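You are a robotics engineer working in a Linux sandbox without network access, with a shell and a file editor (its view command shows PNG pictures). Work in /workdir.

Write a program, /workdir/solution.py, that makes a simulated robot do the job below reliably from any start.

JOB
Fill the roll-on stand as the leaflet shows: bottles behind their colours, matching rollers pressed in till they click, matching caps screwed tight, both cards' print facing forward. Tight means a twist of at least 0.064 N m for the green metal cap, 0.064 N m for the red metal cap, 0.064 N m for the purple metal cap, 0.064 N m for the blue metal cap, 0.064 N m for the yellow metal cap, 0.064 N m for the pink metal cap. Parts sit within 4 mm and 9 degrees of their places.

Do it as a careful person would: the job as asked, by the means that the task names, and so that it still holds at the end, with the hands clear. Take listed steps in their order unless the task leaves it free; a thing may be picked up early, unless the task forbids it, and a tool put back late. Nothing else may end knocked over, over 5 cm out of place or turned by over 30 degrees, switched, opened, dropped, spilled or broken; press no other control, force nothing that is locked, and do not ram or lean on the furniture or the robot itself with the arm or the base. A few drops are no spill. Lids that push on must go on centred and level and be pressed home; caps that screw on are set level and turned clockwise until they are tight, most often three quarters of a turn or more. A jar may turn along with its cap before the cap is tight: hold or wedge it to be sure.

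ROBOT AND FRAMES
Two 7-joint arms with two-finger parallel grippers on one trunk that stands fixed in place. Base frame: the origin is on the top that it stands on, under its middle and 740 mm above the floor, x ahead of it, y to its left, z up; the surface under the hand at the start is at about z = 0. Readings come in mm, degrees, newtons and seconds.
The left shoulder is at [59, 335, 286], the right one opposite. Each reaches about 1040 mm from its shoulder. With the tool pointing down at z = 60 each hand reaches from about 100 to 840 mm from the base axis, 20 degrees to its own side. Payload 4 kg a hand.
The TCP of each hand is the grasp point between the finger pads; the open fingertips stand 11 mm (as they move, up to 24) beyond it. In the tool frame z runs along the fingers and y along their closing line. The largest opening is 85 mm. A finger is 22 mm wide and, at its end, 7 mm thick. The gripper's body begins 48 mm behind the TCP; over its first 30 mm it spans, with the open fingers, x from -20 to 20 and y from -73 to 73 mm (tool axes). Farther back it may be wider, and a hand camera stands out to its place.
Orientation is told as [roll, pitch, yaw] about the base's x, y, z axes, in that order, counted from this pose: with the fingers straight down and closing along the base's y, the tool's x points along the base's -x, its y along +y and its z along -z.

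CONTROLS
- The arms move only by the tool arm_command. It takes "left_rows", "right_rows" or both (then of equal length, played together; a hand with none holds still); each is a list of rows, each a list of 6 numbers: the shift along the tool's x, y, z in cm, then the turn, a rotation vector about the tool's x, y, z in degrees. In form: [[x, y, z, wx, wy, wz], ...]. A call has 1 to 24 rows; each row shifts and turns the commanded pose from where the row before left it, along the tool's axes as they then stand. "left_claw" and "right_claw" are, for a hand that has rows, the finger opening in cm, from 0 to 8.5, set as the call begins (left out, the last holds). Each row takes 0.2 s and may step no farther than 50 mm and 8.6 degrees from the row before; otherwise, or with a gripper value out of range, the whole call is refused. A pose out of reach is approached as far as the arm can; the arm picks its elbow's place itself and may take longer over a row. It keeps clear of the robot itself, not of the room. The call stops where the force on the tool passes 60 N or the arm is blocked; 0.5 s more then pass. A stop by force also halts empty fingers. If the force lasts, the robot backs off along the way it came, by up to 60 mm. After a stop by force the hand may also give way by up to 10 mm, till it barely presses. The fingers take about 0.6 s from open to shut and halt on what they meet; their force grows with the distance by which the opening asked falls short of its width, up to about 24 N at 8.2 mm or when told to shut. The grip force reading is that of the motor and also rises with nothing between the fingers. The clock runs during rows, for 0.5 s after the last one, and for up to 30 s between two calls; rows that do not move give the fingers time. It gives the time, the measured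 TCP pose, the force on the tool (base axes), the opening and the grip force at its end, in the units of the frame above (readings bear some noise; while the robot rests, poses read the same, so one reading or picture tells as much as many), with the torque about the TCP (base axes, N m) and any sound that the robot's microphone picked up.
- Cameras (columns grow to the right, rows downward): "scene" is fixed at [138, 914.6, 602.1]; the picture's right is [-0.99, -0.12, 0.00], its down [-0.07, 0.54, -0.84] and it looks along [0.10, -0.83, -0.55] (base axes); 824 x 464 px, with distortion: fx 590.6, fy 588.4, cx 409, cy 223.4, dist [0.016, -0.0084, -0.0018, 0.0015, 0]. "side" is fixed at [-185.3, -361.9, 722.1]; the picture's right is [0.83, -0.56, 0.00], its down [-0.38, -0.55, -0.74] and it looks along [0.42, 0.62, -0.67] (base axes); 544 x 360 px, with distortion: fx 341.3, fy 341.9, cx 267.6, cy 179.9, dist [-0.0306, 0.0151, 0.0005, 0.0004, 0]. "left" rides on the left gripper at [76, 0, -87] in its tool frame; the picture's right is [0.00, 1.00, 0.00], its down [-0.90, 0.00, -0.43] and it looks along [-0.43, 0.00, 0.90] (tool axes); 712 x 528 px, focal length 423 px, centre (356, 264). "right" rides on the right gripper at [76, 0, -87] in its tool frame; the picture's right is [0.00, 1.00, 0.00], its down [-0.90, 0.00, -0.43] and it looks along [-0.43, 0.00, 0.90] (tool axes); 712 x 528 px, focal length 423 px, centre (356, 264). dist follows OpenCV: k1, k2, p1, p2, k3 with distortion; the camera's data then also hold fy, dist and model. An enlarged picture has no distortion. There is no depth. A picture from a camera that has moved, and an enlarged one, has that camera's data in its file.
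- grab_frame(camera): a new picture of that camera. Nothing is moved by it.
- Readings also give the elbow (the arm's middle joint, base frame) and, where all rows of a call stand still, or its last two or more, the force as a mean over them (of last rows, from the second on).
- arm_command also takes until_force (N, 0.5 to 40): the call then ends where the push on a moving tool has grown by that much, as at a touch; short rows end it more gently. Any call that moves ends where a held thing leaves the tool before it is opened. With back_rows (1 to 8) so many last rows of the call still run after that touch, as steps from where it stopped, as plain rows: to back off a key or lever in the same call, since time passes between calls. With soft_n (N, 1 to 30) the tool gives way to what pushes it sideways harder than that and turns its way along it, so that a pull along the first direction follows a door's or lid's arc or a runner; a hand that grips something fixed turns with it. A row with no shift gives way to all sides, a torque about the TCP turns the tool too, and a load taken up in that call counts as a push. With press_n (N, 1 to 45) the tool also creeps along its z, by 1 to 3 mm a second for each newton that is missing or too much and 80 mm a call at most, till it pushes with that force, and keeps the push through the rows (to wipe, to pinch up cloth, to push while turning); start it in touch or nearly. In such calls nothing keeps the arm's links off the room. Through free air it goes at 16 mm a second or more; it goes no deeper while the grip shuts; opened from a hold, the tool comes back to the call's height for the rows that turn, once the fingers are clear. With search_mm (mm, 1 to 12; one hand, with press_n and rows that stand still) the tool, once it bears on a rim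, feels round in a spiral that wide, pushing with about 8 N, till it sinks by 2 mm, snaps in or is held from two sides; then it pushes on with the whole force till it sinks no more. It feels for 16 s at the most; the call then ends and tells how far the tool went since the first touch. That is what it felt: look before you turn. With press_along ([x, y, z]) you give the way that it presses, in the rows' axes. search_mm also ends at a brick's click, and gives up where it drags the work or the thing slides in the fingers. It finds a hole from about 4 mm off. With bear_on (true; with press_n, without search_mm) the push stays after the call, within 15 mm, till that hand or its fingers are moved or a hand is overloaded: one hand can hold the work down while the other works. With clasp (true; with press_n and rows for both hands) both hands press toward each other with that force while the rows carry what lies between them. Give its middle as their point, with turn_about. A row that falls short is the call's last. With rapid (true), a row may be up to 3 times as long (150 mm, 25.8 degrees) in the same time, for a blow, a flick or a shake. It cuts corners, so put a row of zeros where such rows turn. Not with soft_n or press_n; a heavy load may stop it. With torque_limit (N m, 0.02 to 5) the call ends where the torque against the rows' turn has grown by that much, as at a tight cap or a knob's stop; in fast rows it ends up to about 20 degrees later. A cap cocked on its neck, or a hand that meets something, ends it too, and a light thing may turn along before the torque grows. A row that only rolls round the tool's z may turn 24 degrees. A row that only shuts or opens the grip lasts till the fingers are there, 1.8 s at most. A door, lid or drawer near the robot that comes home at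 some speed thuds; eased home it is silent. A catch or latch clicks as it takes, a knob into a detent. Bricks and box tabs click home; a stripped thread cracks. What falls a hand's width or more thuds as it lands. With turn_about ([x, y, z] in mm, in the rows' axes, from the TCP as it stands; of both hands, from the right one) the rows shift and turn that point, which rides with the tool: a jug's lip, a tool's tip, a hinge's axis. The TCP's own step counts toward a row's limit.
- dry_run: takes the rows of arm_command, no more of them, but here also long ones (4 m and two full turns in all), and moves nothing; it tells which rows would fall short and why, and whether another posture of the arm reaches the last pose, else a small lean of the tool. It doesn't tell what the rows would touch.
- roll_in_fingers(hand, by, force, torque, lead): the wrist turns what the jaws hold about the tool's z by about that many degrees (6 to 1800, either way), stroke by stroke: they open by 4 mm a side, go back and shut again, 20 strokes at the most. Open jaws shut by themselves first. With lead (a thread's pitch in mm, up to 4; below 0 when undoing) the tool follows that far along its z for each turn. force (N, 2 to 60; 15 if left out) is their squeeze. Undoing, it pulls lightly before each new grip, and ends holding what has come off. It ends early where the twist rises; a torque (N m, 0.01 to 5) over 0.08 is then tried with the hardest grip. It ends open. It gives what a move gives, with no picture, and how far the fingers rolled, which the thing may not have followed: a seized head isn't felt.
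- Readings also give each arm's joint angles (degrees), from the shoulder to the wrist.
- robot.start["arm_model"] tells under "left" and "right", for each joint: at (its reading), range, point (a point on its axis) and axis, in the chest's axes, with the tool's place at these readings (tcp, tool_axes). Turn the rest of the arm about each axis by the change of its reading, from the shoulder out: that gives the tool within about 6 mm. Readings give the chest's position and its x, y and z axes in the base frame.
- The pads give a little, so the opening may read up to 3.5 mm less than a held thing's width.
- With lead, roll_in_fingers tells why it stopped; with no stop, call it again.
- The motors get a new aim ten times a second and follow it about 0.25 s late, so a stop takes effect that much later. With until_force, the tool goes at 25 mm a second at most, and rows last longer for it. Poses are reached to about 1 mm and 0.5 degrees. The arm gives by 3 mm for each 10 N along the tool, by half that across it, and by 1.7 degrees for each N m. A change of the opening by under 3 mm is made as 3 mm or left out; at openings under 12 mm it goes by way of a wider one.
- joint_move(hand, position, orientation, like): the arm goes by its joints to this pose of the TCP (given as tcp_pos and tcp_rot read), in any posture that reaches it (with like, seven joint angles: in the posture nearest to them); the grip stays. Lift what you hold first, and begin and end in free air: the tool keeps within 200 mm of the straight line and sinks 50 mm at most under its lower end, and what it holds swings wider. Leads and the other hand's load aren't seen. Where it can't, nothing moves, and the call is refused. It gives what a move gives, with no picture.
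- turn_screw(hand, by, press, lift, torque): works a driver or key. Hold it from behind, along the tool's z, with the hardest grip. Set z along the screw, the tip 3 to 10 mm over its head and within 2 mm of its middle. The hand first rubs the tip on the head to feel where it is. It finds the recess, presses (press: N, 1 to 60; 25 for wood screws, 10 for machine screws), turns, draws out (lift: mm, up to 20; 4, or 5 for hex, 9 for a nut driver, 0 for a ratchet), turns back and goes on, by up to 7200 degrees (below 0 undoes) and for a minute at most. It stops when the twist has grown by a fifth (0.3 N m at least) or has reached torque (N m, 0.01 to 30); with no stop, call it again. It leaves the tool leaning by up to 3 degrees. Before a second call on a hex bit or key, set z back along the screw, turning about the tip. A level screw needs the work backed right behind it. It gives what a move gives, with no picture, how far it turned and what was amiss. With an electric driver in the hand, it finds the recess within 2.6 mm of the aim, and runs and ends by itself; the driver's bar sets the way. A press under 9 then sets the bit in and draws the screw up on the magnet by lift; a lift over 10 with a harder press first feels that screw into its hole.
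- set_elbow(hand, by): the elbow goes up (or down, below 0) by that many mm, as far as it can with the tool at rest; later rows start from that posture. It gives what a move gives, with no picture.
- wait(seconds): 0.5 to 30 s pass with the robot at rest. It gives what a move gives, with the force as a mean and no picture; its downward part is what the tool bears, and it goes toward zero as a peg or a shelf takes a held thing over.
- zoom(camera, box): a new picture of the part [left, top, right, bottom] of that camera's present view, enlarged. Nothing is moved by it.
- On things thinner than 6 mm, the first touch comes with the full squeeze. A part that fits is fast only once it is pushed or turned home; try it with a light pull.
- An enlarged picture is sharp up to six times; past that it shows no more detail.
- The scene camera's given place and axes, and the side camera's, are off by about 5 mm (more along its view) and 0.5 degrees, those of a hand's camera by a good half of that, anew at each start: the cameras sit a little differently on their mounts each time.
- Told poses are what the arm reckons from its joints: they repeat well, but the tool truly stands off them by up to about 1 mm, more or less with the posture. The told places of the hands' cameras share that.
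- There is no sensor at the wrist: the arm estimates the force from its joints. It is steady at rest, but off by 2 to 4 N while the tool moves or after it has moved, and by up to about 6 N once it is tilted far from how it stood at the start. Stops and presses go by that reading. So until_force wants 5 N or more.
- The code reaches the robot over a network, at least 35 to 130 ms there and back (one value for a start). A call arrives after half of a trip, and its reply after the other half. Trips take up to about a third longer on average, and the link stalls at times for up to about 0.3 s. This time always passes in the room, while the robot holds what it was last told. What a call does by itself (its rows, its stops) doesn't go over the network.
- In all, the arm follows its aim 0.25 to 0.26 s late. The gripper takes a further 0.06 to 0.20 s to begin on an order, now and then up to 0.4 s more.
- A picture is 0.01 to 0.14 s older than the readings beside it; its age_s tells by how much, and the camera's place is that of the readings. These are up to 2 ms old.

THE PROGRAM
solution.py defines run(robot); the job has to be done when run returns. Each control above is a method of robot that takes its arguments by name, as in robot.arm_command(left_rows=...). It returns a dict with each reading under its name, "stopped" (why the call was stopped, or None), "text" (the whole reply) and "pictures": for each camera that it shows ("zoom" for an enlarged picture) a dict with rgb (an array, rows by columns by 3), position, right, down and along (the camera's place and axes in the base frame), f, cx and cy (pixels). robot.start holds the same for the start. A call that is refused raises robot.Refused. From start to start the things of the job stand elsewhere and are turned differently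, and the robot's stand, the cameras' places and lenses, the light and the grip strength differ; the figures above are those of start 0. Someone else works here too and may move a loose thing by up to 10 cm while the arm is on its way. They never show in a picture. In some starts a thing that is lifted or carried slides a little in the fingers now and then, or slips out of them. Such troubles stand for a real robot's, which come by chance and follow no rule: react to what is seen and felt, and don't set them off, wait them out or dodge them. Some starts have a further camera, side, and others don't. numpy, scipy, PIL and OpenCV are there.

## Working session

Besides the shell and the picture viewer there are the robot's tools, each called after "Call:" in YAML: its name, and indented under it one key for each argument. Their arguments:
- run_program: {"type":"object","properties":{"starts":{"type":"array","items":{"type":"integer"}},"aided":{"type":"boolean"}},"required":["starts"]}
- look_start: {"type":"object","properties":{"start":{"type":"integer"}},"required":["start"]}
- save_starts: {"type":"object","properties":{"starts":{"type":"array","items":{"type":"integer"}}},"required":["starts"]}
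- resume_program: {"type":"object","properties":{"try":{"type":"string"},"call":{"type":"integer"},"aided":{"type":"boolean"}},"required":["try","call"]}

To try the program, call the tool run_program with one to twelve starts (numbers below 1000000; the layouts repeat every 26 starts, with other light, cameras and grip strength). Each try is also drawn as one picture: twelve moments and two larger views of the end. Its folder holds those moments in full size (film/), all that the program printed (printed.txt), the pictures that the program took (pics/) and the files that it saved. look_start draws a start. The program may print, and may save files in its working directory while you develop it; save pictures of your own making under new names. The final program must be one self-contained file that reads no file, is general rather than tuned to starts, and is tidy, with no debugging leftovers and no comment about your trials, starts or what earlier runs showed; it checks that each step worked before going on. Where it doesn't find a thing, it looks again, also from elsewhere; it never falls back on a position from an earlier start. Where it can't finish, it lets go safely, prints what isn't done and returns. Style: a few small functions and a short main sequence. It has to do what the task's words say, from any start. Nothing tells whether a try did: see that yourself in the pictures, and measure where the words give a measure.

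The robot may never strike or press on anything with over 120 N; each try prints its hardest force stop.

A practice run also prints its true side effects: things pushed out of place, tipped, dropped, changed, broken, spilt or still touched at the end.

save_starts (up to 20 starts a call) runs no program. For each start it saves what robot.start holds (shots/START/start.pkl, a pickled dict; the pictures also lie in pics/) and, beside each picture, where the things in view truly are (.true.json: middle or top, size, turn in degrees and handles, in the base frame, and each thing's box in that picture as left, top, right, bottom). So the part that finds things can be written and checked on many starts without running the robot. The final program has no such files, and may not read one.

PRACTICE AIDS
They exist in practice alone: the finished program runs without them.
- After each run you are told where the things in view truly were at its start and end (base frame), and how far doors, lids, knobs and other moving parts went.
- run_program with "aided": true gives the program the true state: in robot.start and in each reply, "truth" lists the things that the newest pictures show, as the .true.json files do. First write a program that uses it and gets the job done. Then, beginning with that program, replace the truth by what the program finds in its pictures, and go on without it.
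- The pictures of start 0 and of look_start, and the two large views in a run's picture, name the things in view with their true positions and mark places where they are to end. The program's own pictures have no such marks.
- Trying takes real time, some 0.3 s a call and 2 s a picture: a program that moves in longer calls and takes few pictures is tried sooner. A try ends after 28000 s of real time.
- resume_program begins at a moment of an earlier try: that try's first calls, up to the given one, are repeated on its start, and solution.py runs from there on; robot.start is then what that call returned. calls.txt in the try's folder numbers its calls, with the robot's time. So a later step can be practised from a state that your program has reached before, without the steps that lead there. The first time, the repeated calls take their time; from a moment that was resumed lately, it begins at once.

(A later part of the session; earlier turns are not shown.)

Call:
run_program:
  starts: [67,70,71,72,74,76,77,84,86,90,94,99]
  aided: false

```text
start 67: the program ran to its end; ended at 1535 s after 1309 calls; force stops 0; side effects: none; picture: runs/034_start67/film.png
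truly, at the start (base frame, mm): roll-on stand middle [256.0, 233.0, 16.0], turned -160.0 degrees; green roll-on bottle middle [409.0, 189.0, 34.0], turned -156.0 degrees; red roll-on bottle middle [494.0, 402.0, 34.0], turned -122.0 degrees; purple roll-on bottle middle [280.0, 468.0, 34.0], turned -115.0 degrees; blue roll-on bottle middle [433.0, 458.0, 34.0], turned 117.0 degrees; yellow roll-on bottle middle [321.0, 392.0, 34.0], turned -142.0 degrees; pink roll-on bottle middle [425.0, 354.0, 34.0], turned -110.0 degrees; header card middle [562.0, 242.0, 80.0], turned -143.0 degrees; price card middle [541.0, 270.0, 32.0], turned -143.0 degrees; green roller insert middle [287.0, -66.0, 6.0], turned 36.0 degrees; red roller insert middle [296.0, 86.0, 6.0], turned -36.0 degrees; purple roller insert middle [129.0, -121.0, 6.0], turned 50.0 degrees; blue roller insert middle [140.0, 23.0, 6.0], turned -32.0 degrees; yellow roller insert middle [461.0, 172.0, 6.0], turned -113.0 degrees; pink roller insert middle [292.0, 39.0, 6.0], turned 25.0 degrees; green metal cap middle [-23.0, 123.0, 15.0], turned -131.0 degrees
truly, at the end (base frame, mm): roll-on stand middle [259.0, 232.0, 16.0], turned -161.0 degrees; green roll-on bottle middle [313.0, 223.0, 42.0], turned -165.0 degrees; red roll-on bottle middle [268.0, 208.0, 42.0], turned -166.0 degrees; purple roll-on bottle middle [222.0, 192.0, 42.0], turned -74.0 degrees; blue roll-on bottle middle [297.0, 269.0, 42.0], turned 105.0 degrees; yellow roll-on bottle middle [252.0, 253.0, 42.0], turned -166.0 degrees; pink roll-on bottle middle [207.0, 238.0, 42.0], turned -76.0 degrees; header card middle [278.0, 181.0, 83.0], turned -161.0 degrees; price card middle [240.0, 289.0, 35.0], turned -161.0 degrees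; green roller insert middle [313.0, 223.0, 78.0], turned -131.0 degrees; red roller insert middle [268.0, 208.0, 78.0], turned -151.0 degrees; purple roller insert middle [222.0, 192.0, 78.0], turned 159.0 degrees; blue roller insert middle [297.0, 269.0, 78.0], turned 74.0 degrees; yellow roller insert middle [252.0, 253.0, 78.0], turned -126.0 degrees; pink roller insert middle [207.0, 238.0, 78.0], turned 154.0 degrees; green metal cap middle [313.0, 223.0, 80.0], turned -138.0 degrees
real 1723 cpu 125

start 70: the program ran to its end; ended at 1465 s after 1234 calls; force stops 0; side effects: none; picture: runs/034_start70/film.png
truly, at the start (base frame, mm): roll-on stand middle [316.0, 95.0, 16.0], turned -90.0 degrees; green roll-on bottle middle [187.0, 203.0, 34.0], turned 113.0 degrees; red roll-on bottle middle [359.0, 257.0, 34.0], turned -85.0 degrees; purple roll-on bottle middle [321.0, 345.0, 34.0], turned -73.0 degrees; blue roll-on bottle middle [193.0, 356.0, 34.0], turned -65.0 degrees; yellow roll-on bottle middle [297.0, 207.0, 34.0], turned -72.0 degrees; pink roll-on bottle middle [256.0, 335.0, 34.0], turned -122.0 degrees; header card middle [438.0, 306.0, 80.0], turned -91.0 degrees; price card middle [404.0, 306.0, 32.0], turned -91.0 degrees; green roller insert middle [432.0, 176.0, 6.0], turned 75.0 degrees; red roller insert middle [444.0, -120.0, 6.0], turned -80.0 degrees; purple roller insert middle [271.0, -238.0, 6.0], turned 168.0 degrees; blue roller insert middle [100.0, -77.0, 6.0], turned 61.0 degrees; yellow roller insert middle [470.0, -10.0, 6.0], turned 46.0 degrees; pink roller insert middle [417.0, 35.0, 6.0], turned -31.0 degrees; green metal cap middle [127.0, -135.0, 15.0], turned -87.0 degrees
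truly, at the end (base frame, mm): roll-on stand middle [319.0, 100.0, 16.0], turned -91.0 degrees; green roll-on bottle middle [346.0, 147.0, 42.0], turned 174.0 degrees; red roll-on bottle middle [345.0, 99.0, 42.0], turned -96.0 degrees; purple roll-on bottle middle [345.0, 51.0, 42.0], turned 175.0 degrees; blue roll-on bottle middle [298.0, 148.0, 42.0], turned -95.0 degrees; yellow roll-on bottle middle [297.0, 100.0, 42.0], turned -95.0 degrees; pink roll-on bottle middle [297.0, 52.0, 42.0], turned 175.0 degrees; header card middle [374.0, 98.0, 83.0], turned -91.0 degrees; price card middle [259.0, 100.0, 35.0], turned -91.0 degrees; green roller insert middle [346.0, 147.0, 78.0], turned -122.0 degrees; red roller insert middle [345.0, 99.0, 78.0], turned -167.0 degrees; purple roller insert middle [345.0, 51.0, 78.0], turned 163.0 degrees; blue roller insert middle [298.0, 148.0, 78.0], turned 136.0 degrees; yellow roller insert middle [297.0, 100.0, 78.0], turned 72.0 degrees; pink roller insert middle [297.0, 52.0, 78.0], turned -167.0 degrees; green metal cap middle [346.0, 147.0, 80.0], turned -36.0 degrees
real 1606 cpu 115

start 71: the program ran to its end; ended at 1756 s after 1346 calls; force stops 0; side effects: none; picture: runs/034_start71/film.png
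truly, at the start (base frame, mm): roll-on stand middle [280.0, 141.0, 16.0], turned -152.0 degrees; green roll-on bottle middle [402.0, 86.0, 34.0], turned -164.0 degrees; red roll-on bottle middle [492.0, 233.0, 34.0], turned -61.0 degrees; purple roll-on bottle middle [221.0, 302.0, 34.0], turned -130.0 degrees; blue roll-on bottle middle [381.0, 350.0, 34.0], turned -131.0 degrees; yellow roll-on bottle middle [410.0, 219.0, 34.0], turned -122.0 degrees; pink roll-on bottle middle [328.0, 282.0, 34.0], turned -102.0 degrees; header card middle [531.0, 140.0, 80.0], turned -129.0 degrees; price card middle [505.0, 161.0, 32.0], turned -129.0 degrees; green roller insert middle [441.0, 43.0, 6.0], turned -127.0 degrees; red roller insert middle [329.0, -1.0, 6.0], turned 26.0 degrees; purple roller insert middle [121.0, -207.0, 6.0], turned 105.0 degrees; blue roller insert middle [402.0, 1.0, 6.0], turned 109.0 degrees; yellow roller insert middle [367.0, 20.0, 6.0], turned 37.0 degrees; pink roller insert middle [27.0, 159.0, 6.0], turned -119.0 degrees; green metal cap middle [64.0, -60.0, 15.0], turned -102.0 degrees
truly, at the end (base frame, mm): roll-on stand middle [282.0, 137.0, 16.0], turned -153.0 degrees; green roll-on bottle middle [337.0, 136.0, 42.0], turned -157.0 degrees; red roll-on bottle middle [294.0, 114.0, 42.0], turned -67.0 degrees; purple roll-on bottle middle [252.0, 92.0, 42.0], turned -157.0 degrees; blue roll-on bottle middle [315.0, 179.0, 42.0], turned -157.0 degrees; yellow roll-on bottle middle [272.0, 157.0, 42.0], turned -157.0 degrees; pink roll-on bottle middle [230.0, 135.0, 42.0], turned -157.0 degrees; header card middle [308.0, 88.0, 83.0], turned -153.0 degrees; price card middle [255.0, 191.0, 35.0], turned -153.0 degrees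; green roller insert middle [337.0, 136.0, 78.0], turned -7.0 degrees; red roller insert middle [294.0, 114.0, 78.0], turned -160.0 degrees; purple roller insert middle [252.0, 92.0, 78.0], turned 154.0 degrees; blue roller insert middle [315.0, 179.0, 78.0], turned 82.0 degrees; yellow roller insert middle [272.0, 157.0, 78.0], turned 145.0 degrees; pink roller insert middle [230.0, 135.0, 78.0], turned 141.0 degrees; green metal cap middle [337.0, 136.0, 80.0], turned -36.0 degrees
real 1874 cpu 142

start 72: the program ran to its end; ended at 1656 s after 1252 calls; force stops 0; side effects: none; picture: runs/034_start72/film.png
truly, at the start (base frame, mm): roll-on stand middle [253.0, 239.0, 16.0], turned -60.0 degrees; green roll-on bottle middle [335.0, 330.0, 34.0], turned -135.0 degrees; red roll-on bottle middle [496.0, 416.0, 34.0], turned -123.0 degrees; purple roll-on bottle middle [465.0, 373.0, 34.0], turned -109.0 degrees; blue roll-on bottle middle [303.0, 480.0, 34.0], turned -112.0 degrees; yellow roll-on bottle middle [320.0, 401.0, 34.0], turned -53.0 degrees; pink roll-on bottle middle [400.0, 258.0, 34.0], turned -107.0 degrees; header card middle [536.0, 277.0, 80.0], turned -162.0 degrees; price card middle [525.0, 309.0, 32.0], turned -162.0 degrees; green roller insert middle [340.0, 23.0, 6.0], turned -93.0 degrees; red roller insert middle [108.0, 191.0, 6.0], turned 50.0 degrees; purple roller insert middle [284.0, 91.0, 6.0], turned -172.0 degrees; yellow roller insert middle [254.0, -64.0, 6.0], turned -116.0 degrees; pink roller insert middle [354.0, 72.0, 6.0], turned 108.0 degrees; green metal cap middle [90.0, -23.0, 9.0], turned -45.0 degrees; red metal cap middle [143.0, 47.0, 9.0], turned 77.0 degrees
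truly, at the end (base frame, mm): roll-on stand middle [259.0, 243.0, 16.0], turned -63.0 degrees; green roll-on bottle middle [260.0, 297.0, 42.0], turned -157.0 degrees; red roll-on bottle middle [282.0, 255.0, 42.0], turned -68.0 degrees; purple roll-on bottle middle [303.0, 212.0, 42.0], turned -157.0 degrees; blue roll-on bottle middle [217.0, 276.0, 42.0], turned -67.0 degrees; yellow roll-on bottle middle [239.0, 233.0, 42.0], turned -68.0 degrees; pink roll-on bottle middle [261.0, 190.0, 42.0], turned -68.0 degrees; header card middle [310.0, 268.0, 83.0], turned -63.0 degrees; price card middle [205.0, 216.0, 35.0], turned -63.0 degrees; green roller insert middle [260.0, 297.0, 78.0], turned -157.0 degrees; red roller insert middle [282.0, 255.0, 78.0], turned 108.0 degrees; purple roller insert middle [303.0, 212.0, 78.0], turned -142.0 degrees; yellow roller insert middle [239.0, 233.0, 78.0], turned 112.0 degrees; pink roller insert middle [261.0, 190.0, 78.0], turned -171.0 degrees; green metal cap middle [260.0, 297.0, 80.0], turned -67.0 degrees; red metal cap middle [282.0, 255.0, 80.0], turned -171.0 degrees
real 1788 cpu 118

start 74: the program ran to its end; ended at 1737 s after 1425 calls; force stops 0; side effects: none; picture: runs/034_start74/film.png
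truly, at the start (base frame, mm): roll-on stand middle [201.0, 133.0, 16.0], turned 6.0 degrees; green roll-on bottle middle [332.0, 216.0, 34.0], turned -103.0 degrees; red roll-on bottle middle [271.0, 438.0, 34.0], turned -64.0 degrees; purple roll-on bottle middle [316.0, 278.0, 34.0], turned -72.0 degrees; blue roll-on bottle middle [185.0, 352.0, 34.0], turned -98.0 degrees; yellow roll-on bottle middle [201.0, 242.0, 34.0], turned -120.0 degrees; pink roll-on bottle middle [246.0, 366.0, 34.0], turned -122.0 degrees; header card middle [370.0, 389.0, 80.0], turned -105.0 degrees; price card middle [337.0, 398.0, 32.0], turned -105.0 degrees; green roller insert middle [149.0, -30.0, 6.0], turned -25.0 degrees; red roller insert middle [392.0, 213.0, 6.0], turned 160.0 degrees; purple roller insert middle [109.0, -89.0, 6.0], turned 47.0 degrees; blue roller insert middle [404.0, -140.0, 6.0], turned -19.0 degrees; yellow roller insert middle [343.0, 98.0, 6.0], turned -125.0 degrees; pink roller insert middle [381.0, -203.0, 6.0], turned 61.0 degrees; green metal cap middle [104.0, -26.0, 15.0], turned -80.0 degrees
truly, at the end (base frame, mm): roll-on stand middle [198.0, 134.0, 16.0], turned 5.0 degrees; green roll-on bottle middle [147.0, 155.0, 42.0], turned -89.0 degrees; red roll-on bottle middle [195.0, 160.0, 42.0], turned -179.0 degrees; purple roll-on bottle middle [243.0, 164.0, 42.0], turned -88.0 degrees; blue roll-on bottle middle [152.0, 107.0, 42.0], turned -89.0 degrees; yellow roll-on bottle middle [200.0, 112.0, 42.0], turned -89.0 degrees; pink roll-on bottle middle [247.0, 116.0, 42.0], turned -179.0 degrees; header card middle [192.0, 191.0, 83.0], turned 5.0 degrees; price card middle [203.0, 74.0, 35.0], turned 5.0 degrees; green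 roller insert middle [147.0, 155.0, 78.0], turned -130.0 degrees; purple roller insert middle [243.0, 164.0, 78.0], turned 164.0 degrees; yellow roller insert middle [200.0, 112.0, 78.0], turned -163.0 degrees; green metal cap middle [147.0, 155.0, 80.0], turned -118.0 degrees; red metal cap middle [195.0, 160.0, 80.0], turned -65.0 degrees; purple metal cap middle [243.0, 164.0, 80.0], turned -89.0 degrees; blue metal cap middle [152.0, 107.0, 80.0], turned -93.0 degrees
real 1820 cpu 113

start 76: the program ran to its end; ended at 1696 s after 1331 calls; force stops 0; side effects: none; picture: runs/034_start76/film.png
truly, at the start (base frame, mm): roll-on stand middle [275.0, 152.0, 16.0], turned -92.0 degrees; green roll-on bottle middle [118.0, 184.0, 34.0], turned -52.0 degrees; red roll-on bottle middle [276.0, 428.0, 34.0], turned -127.0 degrees; purple roll-on bottle middle [116.0, 246.0, 34.0], turned 78.0 degrees; blue roll-on bottle middle [161.0, 422.0, 34.0], turned 114.0 degrees; yellow roll-on bottle middle [268.0, 287.0, 34.0], turned -76.0 degrees; pink roll-on bottle middle [215.0, 362.0, 34.0], turned -62.0 degrees; header card middle [441.0, 237.0, 80.0], turned -90.0 degrees; price card middle [407.0, 237.0, 32.0], turned -90.0 degrees; green roller insert middle [125.0, -13.0, 6.0], turned 132.0 degrees; red roller insert middle [317.0, -151.0, 6.0], turned 105.0 degrees; purple roller insert middle [279.0, -131.0, 6.0], turned -161.0 degrees; blue roller insert middle [332.0, 34.0, 6.0], turned -31.0 degrees; yellow roller insert middle [437.0, 33.0, 6.0], turned 103.0 degrees; pink roller insert middle [145.0, -80.0, 6.0], turned -164.0 degrees; green metal cap middle [179.0, -148.0, 15.0], turned -126.0 degrees
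truly, at the end (base frame, mm): roll-on stand middle [276.0, 151.0, 16.0], turned -94.0 degrees; green roll-on bottle middle [305.0, 198.0, 42.0], turned -97.0 degrees; red roll-on bottle middle [302.0, 150.0, 42.0], turned 172.0 degrees; purple roll-on bottle middle [299.0, 102.0, 42.0], turned 83.0 degrees; blue roll-on bottle middle [258.0, 201.0, 42.0], turned 81.0 degrees; yellow roll-on bottle middle [254.0, 153.0, 42.0], turned -98.0 degrees; pink roll-on bottle middle [251.0, 105.0, 42.0], turned -96.0 degrees; header card middle [331.0, 147.0, 83.0], turned -94.0 degrees; price card middle [407.0, 237.0, 32.0], turned -90.0 degrees; green roller insert middle [305.0, 198.0, 78.0], turned -158.0 degrees; red roller insert middle [302.0, 150.0, 78.0], turned 142.0 degrees; purple roller insert middle [299.0, 102.0, 78.0], turned 171.0 degrees; blue roller insert middle [258.0, 201.0, 78.0], turned 124.0 degrees; yellow roller insert middle [254.0, 153.0, 78.0], turned -160.0 degrees; pink roller insert middle [251.0, 105.0, 78.0], turned 155.0 degrees; green metal cap middle [305.0, 198.0, 80.0], turned -123.0 degrees
failed deliver price card 1671
failed deliver price card 1679
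failed deliver price card 1687
Not done: the price card isn't set in
real 1849 cpu 127

start 77: the program ran to its end; ended at 1559 s after 1202 calls; force stops 0; side effects: none; picture: runs/034_start77/film.png
truly, at the start (base frame, mm): roll-on stand middle [252.0, 186.0, 16.0], turned -102.0 degrees; green roll-on bottle middle [423.0, 244.0, 34.0], turned 152.0 degrees; red roll-on bottle middle [282.0, 439.0, 34.0], turned -116.0 degrees; purple roll-on bottle middle [126.0, 278.0, 34.0], turned -110.0 degrees; blue roll-on bottle middle [200.0, 351.0, 34.0], turned 29.0 degrees; yellow roll-on bottle middle [243.0, 319.0, 34.0], turned -72.0 degrees; pink roll-on bottle middle [352.0, 327.0, 34.0], turned -87.0 degrees; header card middle [440.0, 396.0, 80.0], turned -86.0 degrees; price card middle [406.0, 394.0, 32.0], turned -86.0 degrees; green roller insert middle [451.0, 47.0, 6.0], turned 124.0 degrees; red roller insert middle [234.0, -109.0, 6.0], turned 119.0 degrees; purple roller insert middle [137.0, 35.0, 6.0], turned 116.0 degrees; blue roller insert middle [449.0, 125.0, 6.0], turned -94.0 degrees; yellow roller insert middle [317.0, -173.0, 6.0], turned -115.0 degrees; pink roller insert middle [93.0, 31.0, 6.0], turned -137.0 degrees; green metal cap middle [171.0, -29.0, 9.0], turned -171.0 degrees
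truly, at the end (base frame, mm): roll-on stand middle [255.0, 189.0, 16.0], turned -104.0 degrees; green roll-on bottle middle [292.0, 229.0, 42.0], turned -109.0 degrees; red roll-on bottle middle [280.0, 182.0, 42.0], turned -109.0 degrees; purple roll-on bottle middle [268.0, 136.0, 42.0], turned -108.0 degrees; blue roll-on bottle middle [246.0, 241.0, 42.0], turned -19.0 degrees; yellow roll-on bottle middle [234.0, 194.0, 42.0], turned -109.0 degrees; pink roll-on bottle middle [222.0, 148.0, 42.0], turned -109.0 degrees; header card middle [309.0, 175.0, 83.0], turned -104.0 degrees; price card middle [197.0, 204.0, 35.0], turned -104.0 degrees; red roller insert middle [280.0, 182.0, 78.0], turned -149.0 degrees; purple roller insert middle [268.0, 136.0, 78.0], turned 75.0 degrees; blue roller insert middle [246.0, 241.0, 78.0], turned 118.0 degrees; yellow roller insert middle [234.0, 194.0, 78.0], turned 129.0 degrees; pink roller insert middle [222.0, 148.0, 78.0], turned -172.0 degrees; green metal cap middle [292.0, 229.0, 80.0], turned -34.0 degrees; red metal cap middle [280.0, 182.0, 80.0], turned -61.0 degrees
real 1710 cpu 109

start 84: the program ran to its end; ended at 1612 s after 1267 calls; force stops 0; side effects: none; picture: runs/034_start84/film.png
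truly, at the start (base frame, mm): roll-on stand middle [265.0, 99.0, 16.0], turned -46.0 degrees; green roll-on bottle middle [304.0, 226.0, 34.0], turned -104.0 degrees; red roll-on bottle middle [547.0, 279.0, 34.0], turned -105.0 degrees; purple roll-on bottle middle [301.0, 338.0, 34.0], turned -126.0 degrees; blue roll-on bottle middle [402.0, 211.0, 34.0], turned -127.0 degrees; yellow roll-on bottle middle [227.0, 299.0, 34.0], turned -98.0 degrees; pink roll-on bottle middle [377.0, 163.0, 34.0], turned -61.0 degrees; header card middle [498.0, 141.0, 80.0], turned -118.0 degrees; price card middle [468.0, 157.0, 32.0], turned -118.0 degrees; green roller insert middle [68.0, 134.0, 6.0], turned 2.0 degrees; red roller insert middle [277.0, -72.0, 6.0], turned 36.0 degrees; purple roller insert middle [296.0, -35.0, 6.0], turned -99.0 degrees; blue roller insert middle [388.0, 29.0, 6.0], turned -138.0 degrees; yellow roller insert middle [340.0, 252.0, 6.0], turned 148.0 degrees; pink roller insert middle [356.0, -21.0, 6.0], turned -44.0 degrees; green metal cap middle [-3.0, 127.0, 15.0], turned -172.0 degrees
truly, at the end (base frame, mm): roll-on stand middle [266.0, 103.0, 16.0], turned -48.0 degrees; green roll-on bottle middle [254.0, 156.0, 42.0], turned -142.0 degrees; red roll-on bottle middle [286.0, 120.0, 42.0], turned -142.0 degrees; purple roll-on bottle middle [318.0, 84.0, 42.0], turned -142.0 degrees; blue roll-on bottle middle [218.0, 123.0, 42.0], turned -142.0 degrees; yellow roll-on bottle middle [250.0, 88.0, 42.0], turned -142.0 degrees; pink roll-on bottle middle [282.0, 52.0, 42.0], turned -52.0 degrees; header card middle [309.0, 141.0, 83.0], turned -48.0 degrees; price card middle [222.0, 62.0, 35.0], turned -48.0 degrees; green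 roller insert middle [254.0, 156.0, 78.0], turned 70.0 degrees; red roller insert middle [286.0, 120.0, 78.0], turned 175.0 degrees; purple roller insert middle [318.0, 84.0, 78.0], turned -126.0 degrees; blue roller insert middle [218.0, 123.0, 78.0], turned -159.0 degrees; yellow roller insert middle [250.0, 88.0, 78.0], turned 80.0 degrees; pink roller insert middle [282.0, 52.0, 78.0], turned 120.0 degrees; green metal cap middle [254.0, 156.0, 80.0], turned -164.0 degrees
real 1745 cpu 129

start 86: the program ran to its end; ended at 1535 s after 1269 calls; force stops 0; side effects: none; picture: runs/034_start86/film.png
truly, at the start (base frame, mm): roll-on stand middle [269.0, 192.0, 16.0], turned -47.0 degrees; green roll-on bottle middle [378.0, 141.0, 34.0], turned -142.0 degrees; red roll-on bottle middle [440.0, 317.0, 34.0], turned 126.0 degrees; purple roll-on bottle middle [351.0, 327.0, 34.0], turned -114.0 degrees; blue roll-on bottle middle [308.0, 417.0, 34.0], turned -152.0 degrees; yellow roll-on bottle middle [216.0, 295.0, 34.0], turned -126.0 degrees; pink roll-on bottle middle [367.0, 264.0, 34.0], turned -79.0 degrees; header card middle [492.0, 191.0, 80.0], turned -132.0 degrees; price card middle [466.0, 214.0, 32.0], turned -132.0 degrees; green roller insert middle [124.0, 179.0, 6.0], turned 0.0 degrees; red roller insert middle [41.0, 105.0, 6.0], turned 160.0 degrees; purple roller insert middle [147.0, -147.0, 6.0], turned 143.0 degrees; blue roller insert middle [200.0, -181.0, 6.0], turned 73.0 degrees; yellow roller insert middle [275.0, 41.0, 6.0], turned -101.0 degrees; pink roller insert middle [-51.0, 84.0, 6.0], turned 108.0 degrees; green metal cap middle [70.0, 71.0, 15.0], turned -125.0 degrees
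truly, at the end (base frame, mm): roll-on stand middle [270.0, 194.0, 16.0], turned -48.0 degrees; green roll-on bottle middle [258.0, 247.0, 42.0], turned -143.0 degrees; red roll-on bottle middle [290.0, 211.0, 42.0], turned 127.0 degrees; purple roll-on bottle middle [322.0, 175.0, 42.0], turned -52.0 degrees; blue roll-on bottle middle [222.0, 215.0, 42.0], turned -143.0 degrees; yellow roll-on bottle middle [254.0, 179.0, 42.0], turned -142.0 degrees; pink roll-on bottle middle [286.0, 144.0, 42.0], turned -52.0 degrees; header card middle [312.0, 230.0, 83.0], turned -49.0 degrees; price card middle [226.0, 154.0, 35.0], turned -48.0 degrees; green roller insert middle [258.0, 247.0, 78.0], turned -111.0 degrees; red roller insert middle [290.0, 211.0, 78.0], turned 100.0 degrees; purple roller insert middle [322.0, 175.0, 78.0], turned -172.0 degrees; blue roller insert middle [222.0, 215.0, 78.0], turned 162.0 degrees; yellow roller insert middle [254.0, 179.0, 78.0], turned -155.0 degrees; pink roller insert middle [286.0, 144.0, 78.0], turned 124.0 degrees; green metal cap middle [258.0, 247.0, 80.0], turned -127.0 degrees
real 1647 cpu 108

start 90: the program ran to its end; ended at 1505 s after 1191 calls; force stops 0; side effects: none; picture: runs/034_start90/film.png
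truly, at the start (base frame, mm): roll-on stand middle [293.0, 142.0, 16.0], turned -90.0 degrees; green roll-on bottle middle [336.0, 267.0, 34.0], turned -75.0 degrees; red roll-on bottle middle [264.0, 418.0, 34.0], turned -79.0 degrees; purple roll-on bottle middle [110.0, 246.0, 34.0], turned -54.0 degrees; blue roll-on bottle middle [198.0, 398.0, 34.0], turned -85.0 degrees; yellow roll-on bottle middle [216.0, 309.0, 34.0], turned -92.0 degrees; pink roll-on bottle middle [194.0, 216.0, 34.0], turned 24.0 degrees; header card middle [355.0, 377.0, 80.0], turned -93.0 degrees; price card middle [321.0, 379.0, 32.0], turned -93.0 degrees; green roller insert middle [348.0, -173.0, 6.0], turned -103.0 degrees; red roller insert middle [326.0, 31.0, 6.0], turned 30.0 degrees; purple roller insert middle [123.0, -167.0, 6.0], turned 82.0 degrees; blue roller insert middle [249.0, 260.0, 6.0], turned -17.0 degrees; yellow roller insert middle [199.0, 59.0, 6.0], turned -19.0 degrees; pink roller insert middle [151.0, 55.0, 6.0], turned -123.0 degrees; green metal cap middle [112.0, -58.0, 15.0], turned -63.0 degrees
truly, at the end (base frame, mm): roll-on stand middle [298.0, 146.0, 16.0], turned -90.0 degrees; green roll-on bottle middle [323.0, 194.0, 42.0], turned -94.0 degrees; red roll-on bottle middle [324.0, 146.0, 42.0], turned -94.0 degrees; purple roll-on bottle middle [324.0, 98.0, 42.0], turned -4.0 degrees; blue roll-on bottle middle [275.0, 194.0, 42.0], turned -94.0 degrees; yellow roll-on bottle middle [276.0, 146.0, 42.0], turned -4.0 degrees; pink roll-on bottle middle [276.0, 98.0, 42.0], turned -4.0 degrees; header card middle [353.0, 146.0, 83.0], turned -90.0 degrees; price card middle [238.0, 146.0, 35.0], turned -90.0 degrees; green metal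 cap middle [323.0, 194.0, 80.0], turned -43.0 degrees; red metal cap middle [324.0, 146.0, 80.0], turned -140.0 degrees; purple metal cap middle [324.0, 98.0, 80.0], turned -58.0 degrees; blue metal cap middle [275.0, 194.0, 80.0], turned -43.0 degrees; yellow metal cap middle [276.0, 146.0, 80.0], turned -67.0 degrees; pink metal cap middle [276.0, 98.0, 80.0], turned -125.0 degrees; dip-stick stopper middle [241.0, 550.0, 33.0], turned -90.0 degrees
real 1608 cpu 82

start 94: the program ran to its end; ended at 2006 s after 1576 calls; force stops 0; side effects: none; picture: runs/034_start94/film.png
truly, at the start (base frame, mm): roll-on stand middle [254.0, 198.0, 16.0], turned -127.0 degrees; green roll-on bottle middle [414.0, 303.0, 34.0], turned -113.0 degrees; red roll-on bottle middle [461.0, 401.0, 34.0], turned -136.0 degrees; purple roll-on bottle middle [303.0, 463.0, 34.0], turned -122.0 degrees; blue roll-on bottle middle [442.0, 469.0, 34.0], turned -106.0 degrees; yellow roll-on bottle middle [196.0, 319.0, 34.0], turned -53.0 degrees; pink roll-on bottle middle [373.0, 427.0, 34.0], turned -138.0 degrees; header card middle [528.0, 259.0, 80.0], turned -110.0 degrees; price card middle [496.0, 271.0, 32.0], turned -110.0 degrees; green roller insert middle [133.0, -63.0, 6.0], turned -101.0 degrees; red roller insert middle [150.0, 350.0, 6.0], turned -18.0 degrees; purple roller insert middle [293.0, -45.0, 6.0], turned -109.0 degrees; blue roller insert middle [356.0, 85.0, 6.0], turned 12.0 degrees; yellow roller insert middle [57.0, 182.0, 6.0], turned 156.0 degrees; pink roller insert middle [82.0, -13.0, 6.0], turned -15.0 degrees; green metal cap middle [22.0, 160.0, 9.0], turned -32.0 degrees
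truly, at the end (base frame, mm): roll-on stand middle [255.0, 201.0, 16.0], turned -133.0 degrees; green roll-on bottle middle [307.0, 219.0, 42.0], turned -137.0 degrees; red roll-on bottle middle [274.0, 183.0, 42.0], turned -137.0 degrees; purple roll-on bottle middle [242.0, 148.0, 42.0], turned -137.0 degrees; blue roll-on bottle middle [271.0, 251.0, 42.0], turned -137.0 degrees; yellow roll-on bottle middle [239.0, 216.0, 42.0], turned -47.0 degrees; pink roll-on bottle middle [206.0, 180.0, 42.0], turned -137.0 degrees; header card middle [296.0, 162.0, 83.0], turned -133.0 degrees; price card middle [210.0, 241.0, 35.0], turned -133.0 degrees; green metal cap middle [307.0, 219.0, 80.0], turned 166.0 degrees; red metal cap middle [274.0, 183.0, 80.0], turned -61.0 degrees; purple metal cap middle [242.0, 148.0, 80.0], turned -118.0 degrees; blue metal cap middle [271.0, 251.0, 80.0], turned -145.0 degrees; yellow metal cap middle [239.0, 216.0, 80.0], turned -165.0 degrees; pink metal cap middle [206.0, 180.0, 80.0], turned 173.0 degrees; roller block middle [197.0, 8.0, 10.0], turned -135.0 degrees
failed deliver green roller 473
real 2148 cpu 195

start 99: the program ran to its end; ended at 2066 s after 1600 calls; force stops 0; side effects: none; picture: runs/034_start99/film.png
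truly, at the start (base frame, mm): roll-on stand middle [211.0, -487.0, 16.0], turned -97.0 degrees; green roll-on bottle middle [323.0, -412.0, 34.0], turned -53.0 degrees; purple roll-on bottle middle [46.0, -426.0, 34.0], turned -68.0 degrees; blue roll-on bottle middle [9.0, -262.0, 34.0], turned -55.0 degrees; yellow roll-on bottle middle [172.0, -370.0, 34.0], turned -96.0 degrees; pink roll-on bottle middle [194.0, -287.0, 34.0], turned -59.0 degrees; header card middle [327.0, -267.0, 80.0], turned -99.0 degrees; price card middle [294.0, -262.0, 32.0], turned -99.0 degrees; green roller insert middle [371.0, -454.0, 6.0], turned -97.0 degrees; red roller insert middle [108.0, -524.0, 6.0], turned -157.0 degrees; purple roller insert middle [332.0, -536.0, 6.0], turned -72.0 degrees; blue roller insert middle [75.0, -708.0, 6.0], turned -65.0 degrees; yellow roller insert middle [276.0, -810.0, 6.0], turned 112.0 degrees; pink roller insert middle [370.0, -735.0, 6.0], turned -130.0 degrees; green metal cap middle [209.0, -815.0, 9.0], turned 179.0 degrees; red metal cap middle [221.0, -709.0, 15.0], turned -72.0 degrees
truly, at the end (base frame, mm): roll-on stand middle [220.0, -485.0, 16.0], turned -99.0 degrees; green roll-on bottle middle [253.0, -442.0, 42.0], turned -104.0 degrees; red roll-on bottle middle [245.0, -489.0, 42.0], turned 166.0 degrees; purple roll-on bottle middle [237.0, -537.0, 42.0], turned -104.0 degrees; blue roll-on bottle middle [206.0, -434.0, 42.0], turned -104.0 degrees; yellow roll-on bottle middle [198.0, -481.0, 42.0], turned -104.0 degrees; pink roll-on bottle middle [190.0, -529.0, 42.0], turned -104.0 degrees; header card middle [274.0, -494.0, 83.0], turned -100.0 degrees; price card middle [160.0, -475.0, 35.0], turned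 -99.0 degrees; green metal cap middle [253.0, -442.0, 80.0], turned -31.0 degrees; red metal cap middle [245.0, -489.0, 80.0], turned -36.0 degrees; purple metal cap middle [237.0, -537.0, 80.0], turned -56.0 degrees; blue metal cap middle [206.0, -434.0, 80.0], turned -53.0 degrees; yellow metal cap middle [198.0, -481.0, 80.0], turned -120.0 degrees; pink metal cap middle [190.0, -529.0, 80.0], turned -54.0 degrees; card block middle [311.0, -264.0, 16.0], turned -99.0 degrees
real 2196 cpu 188
```

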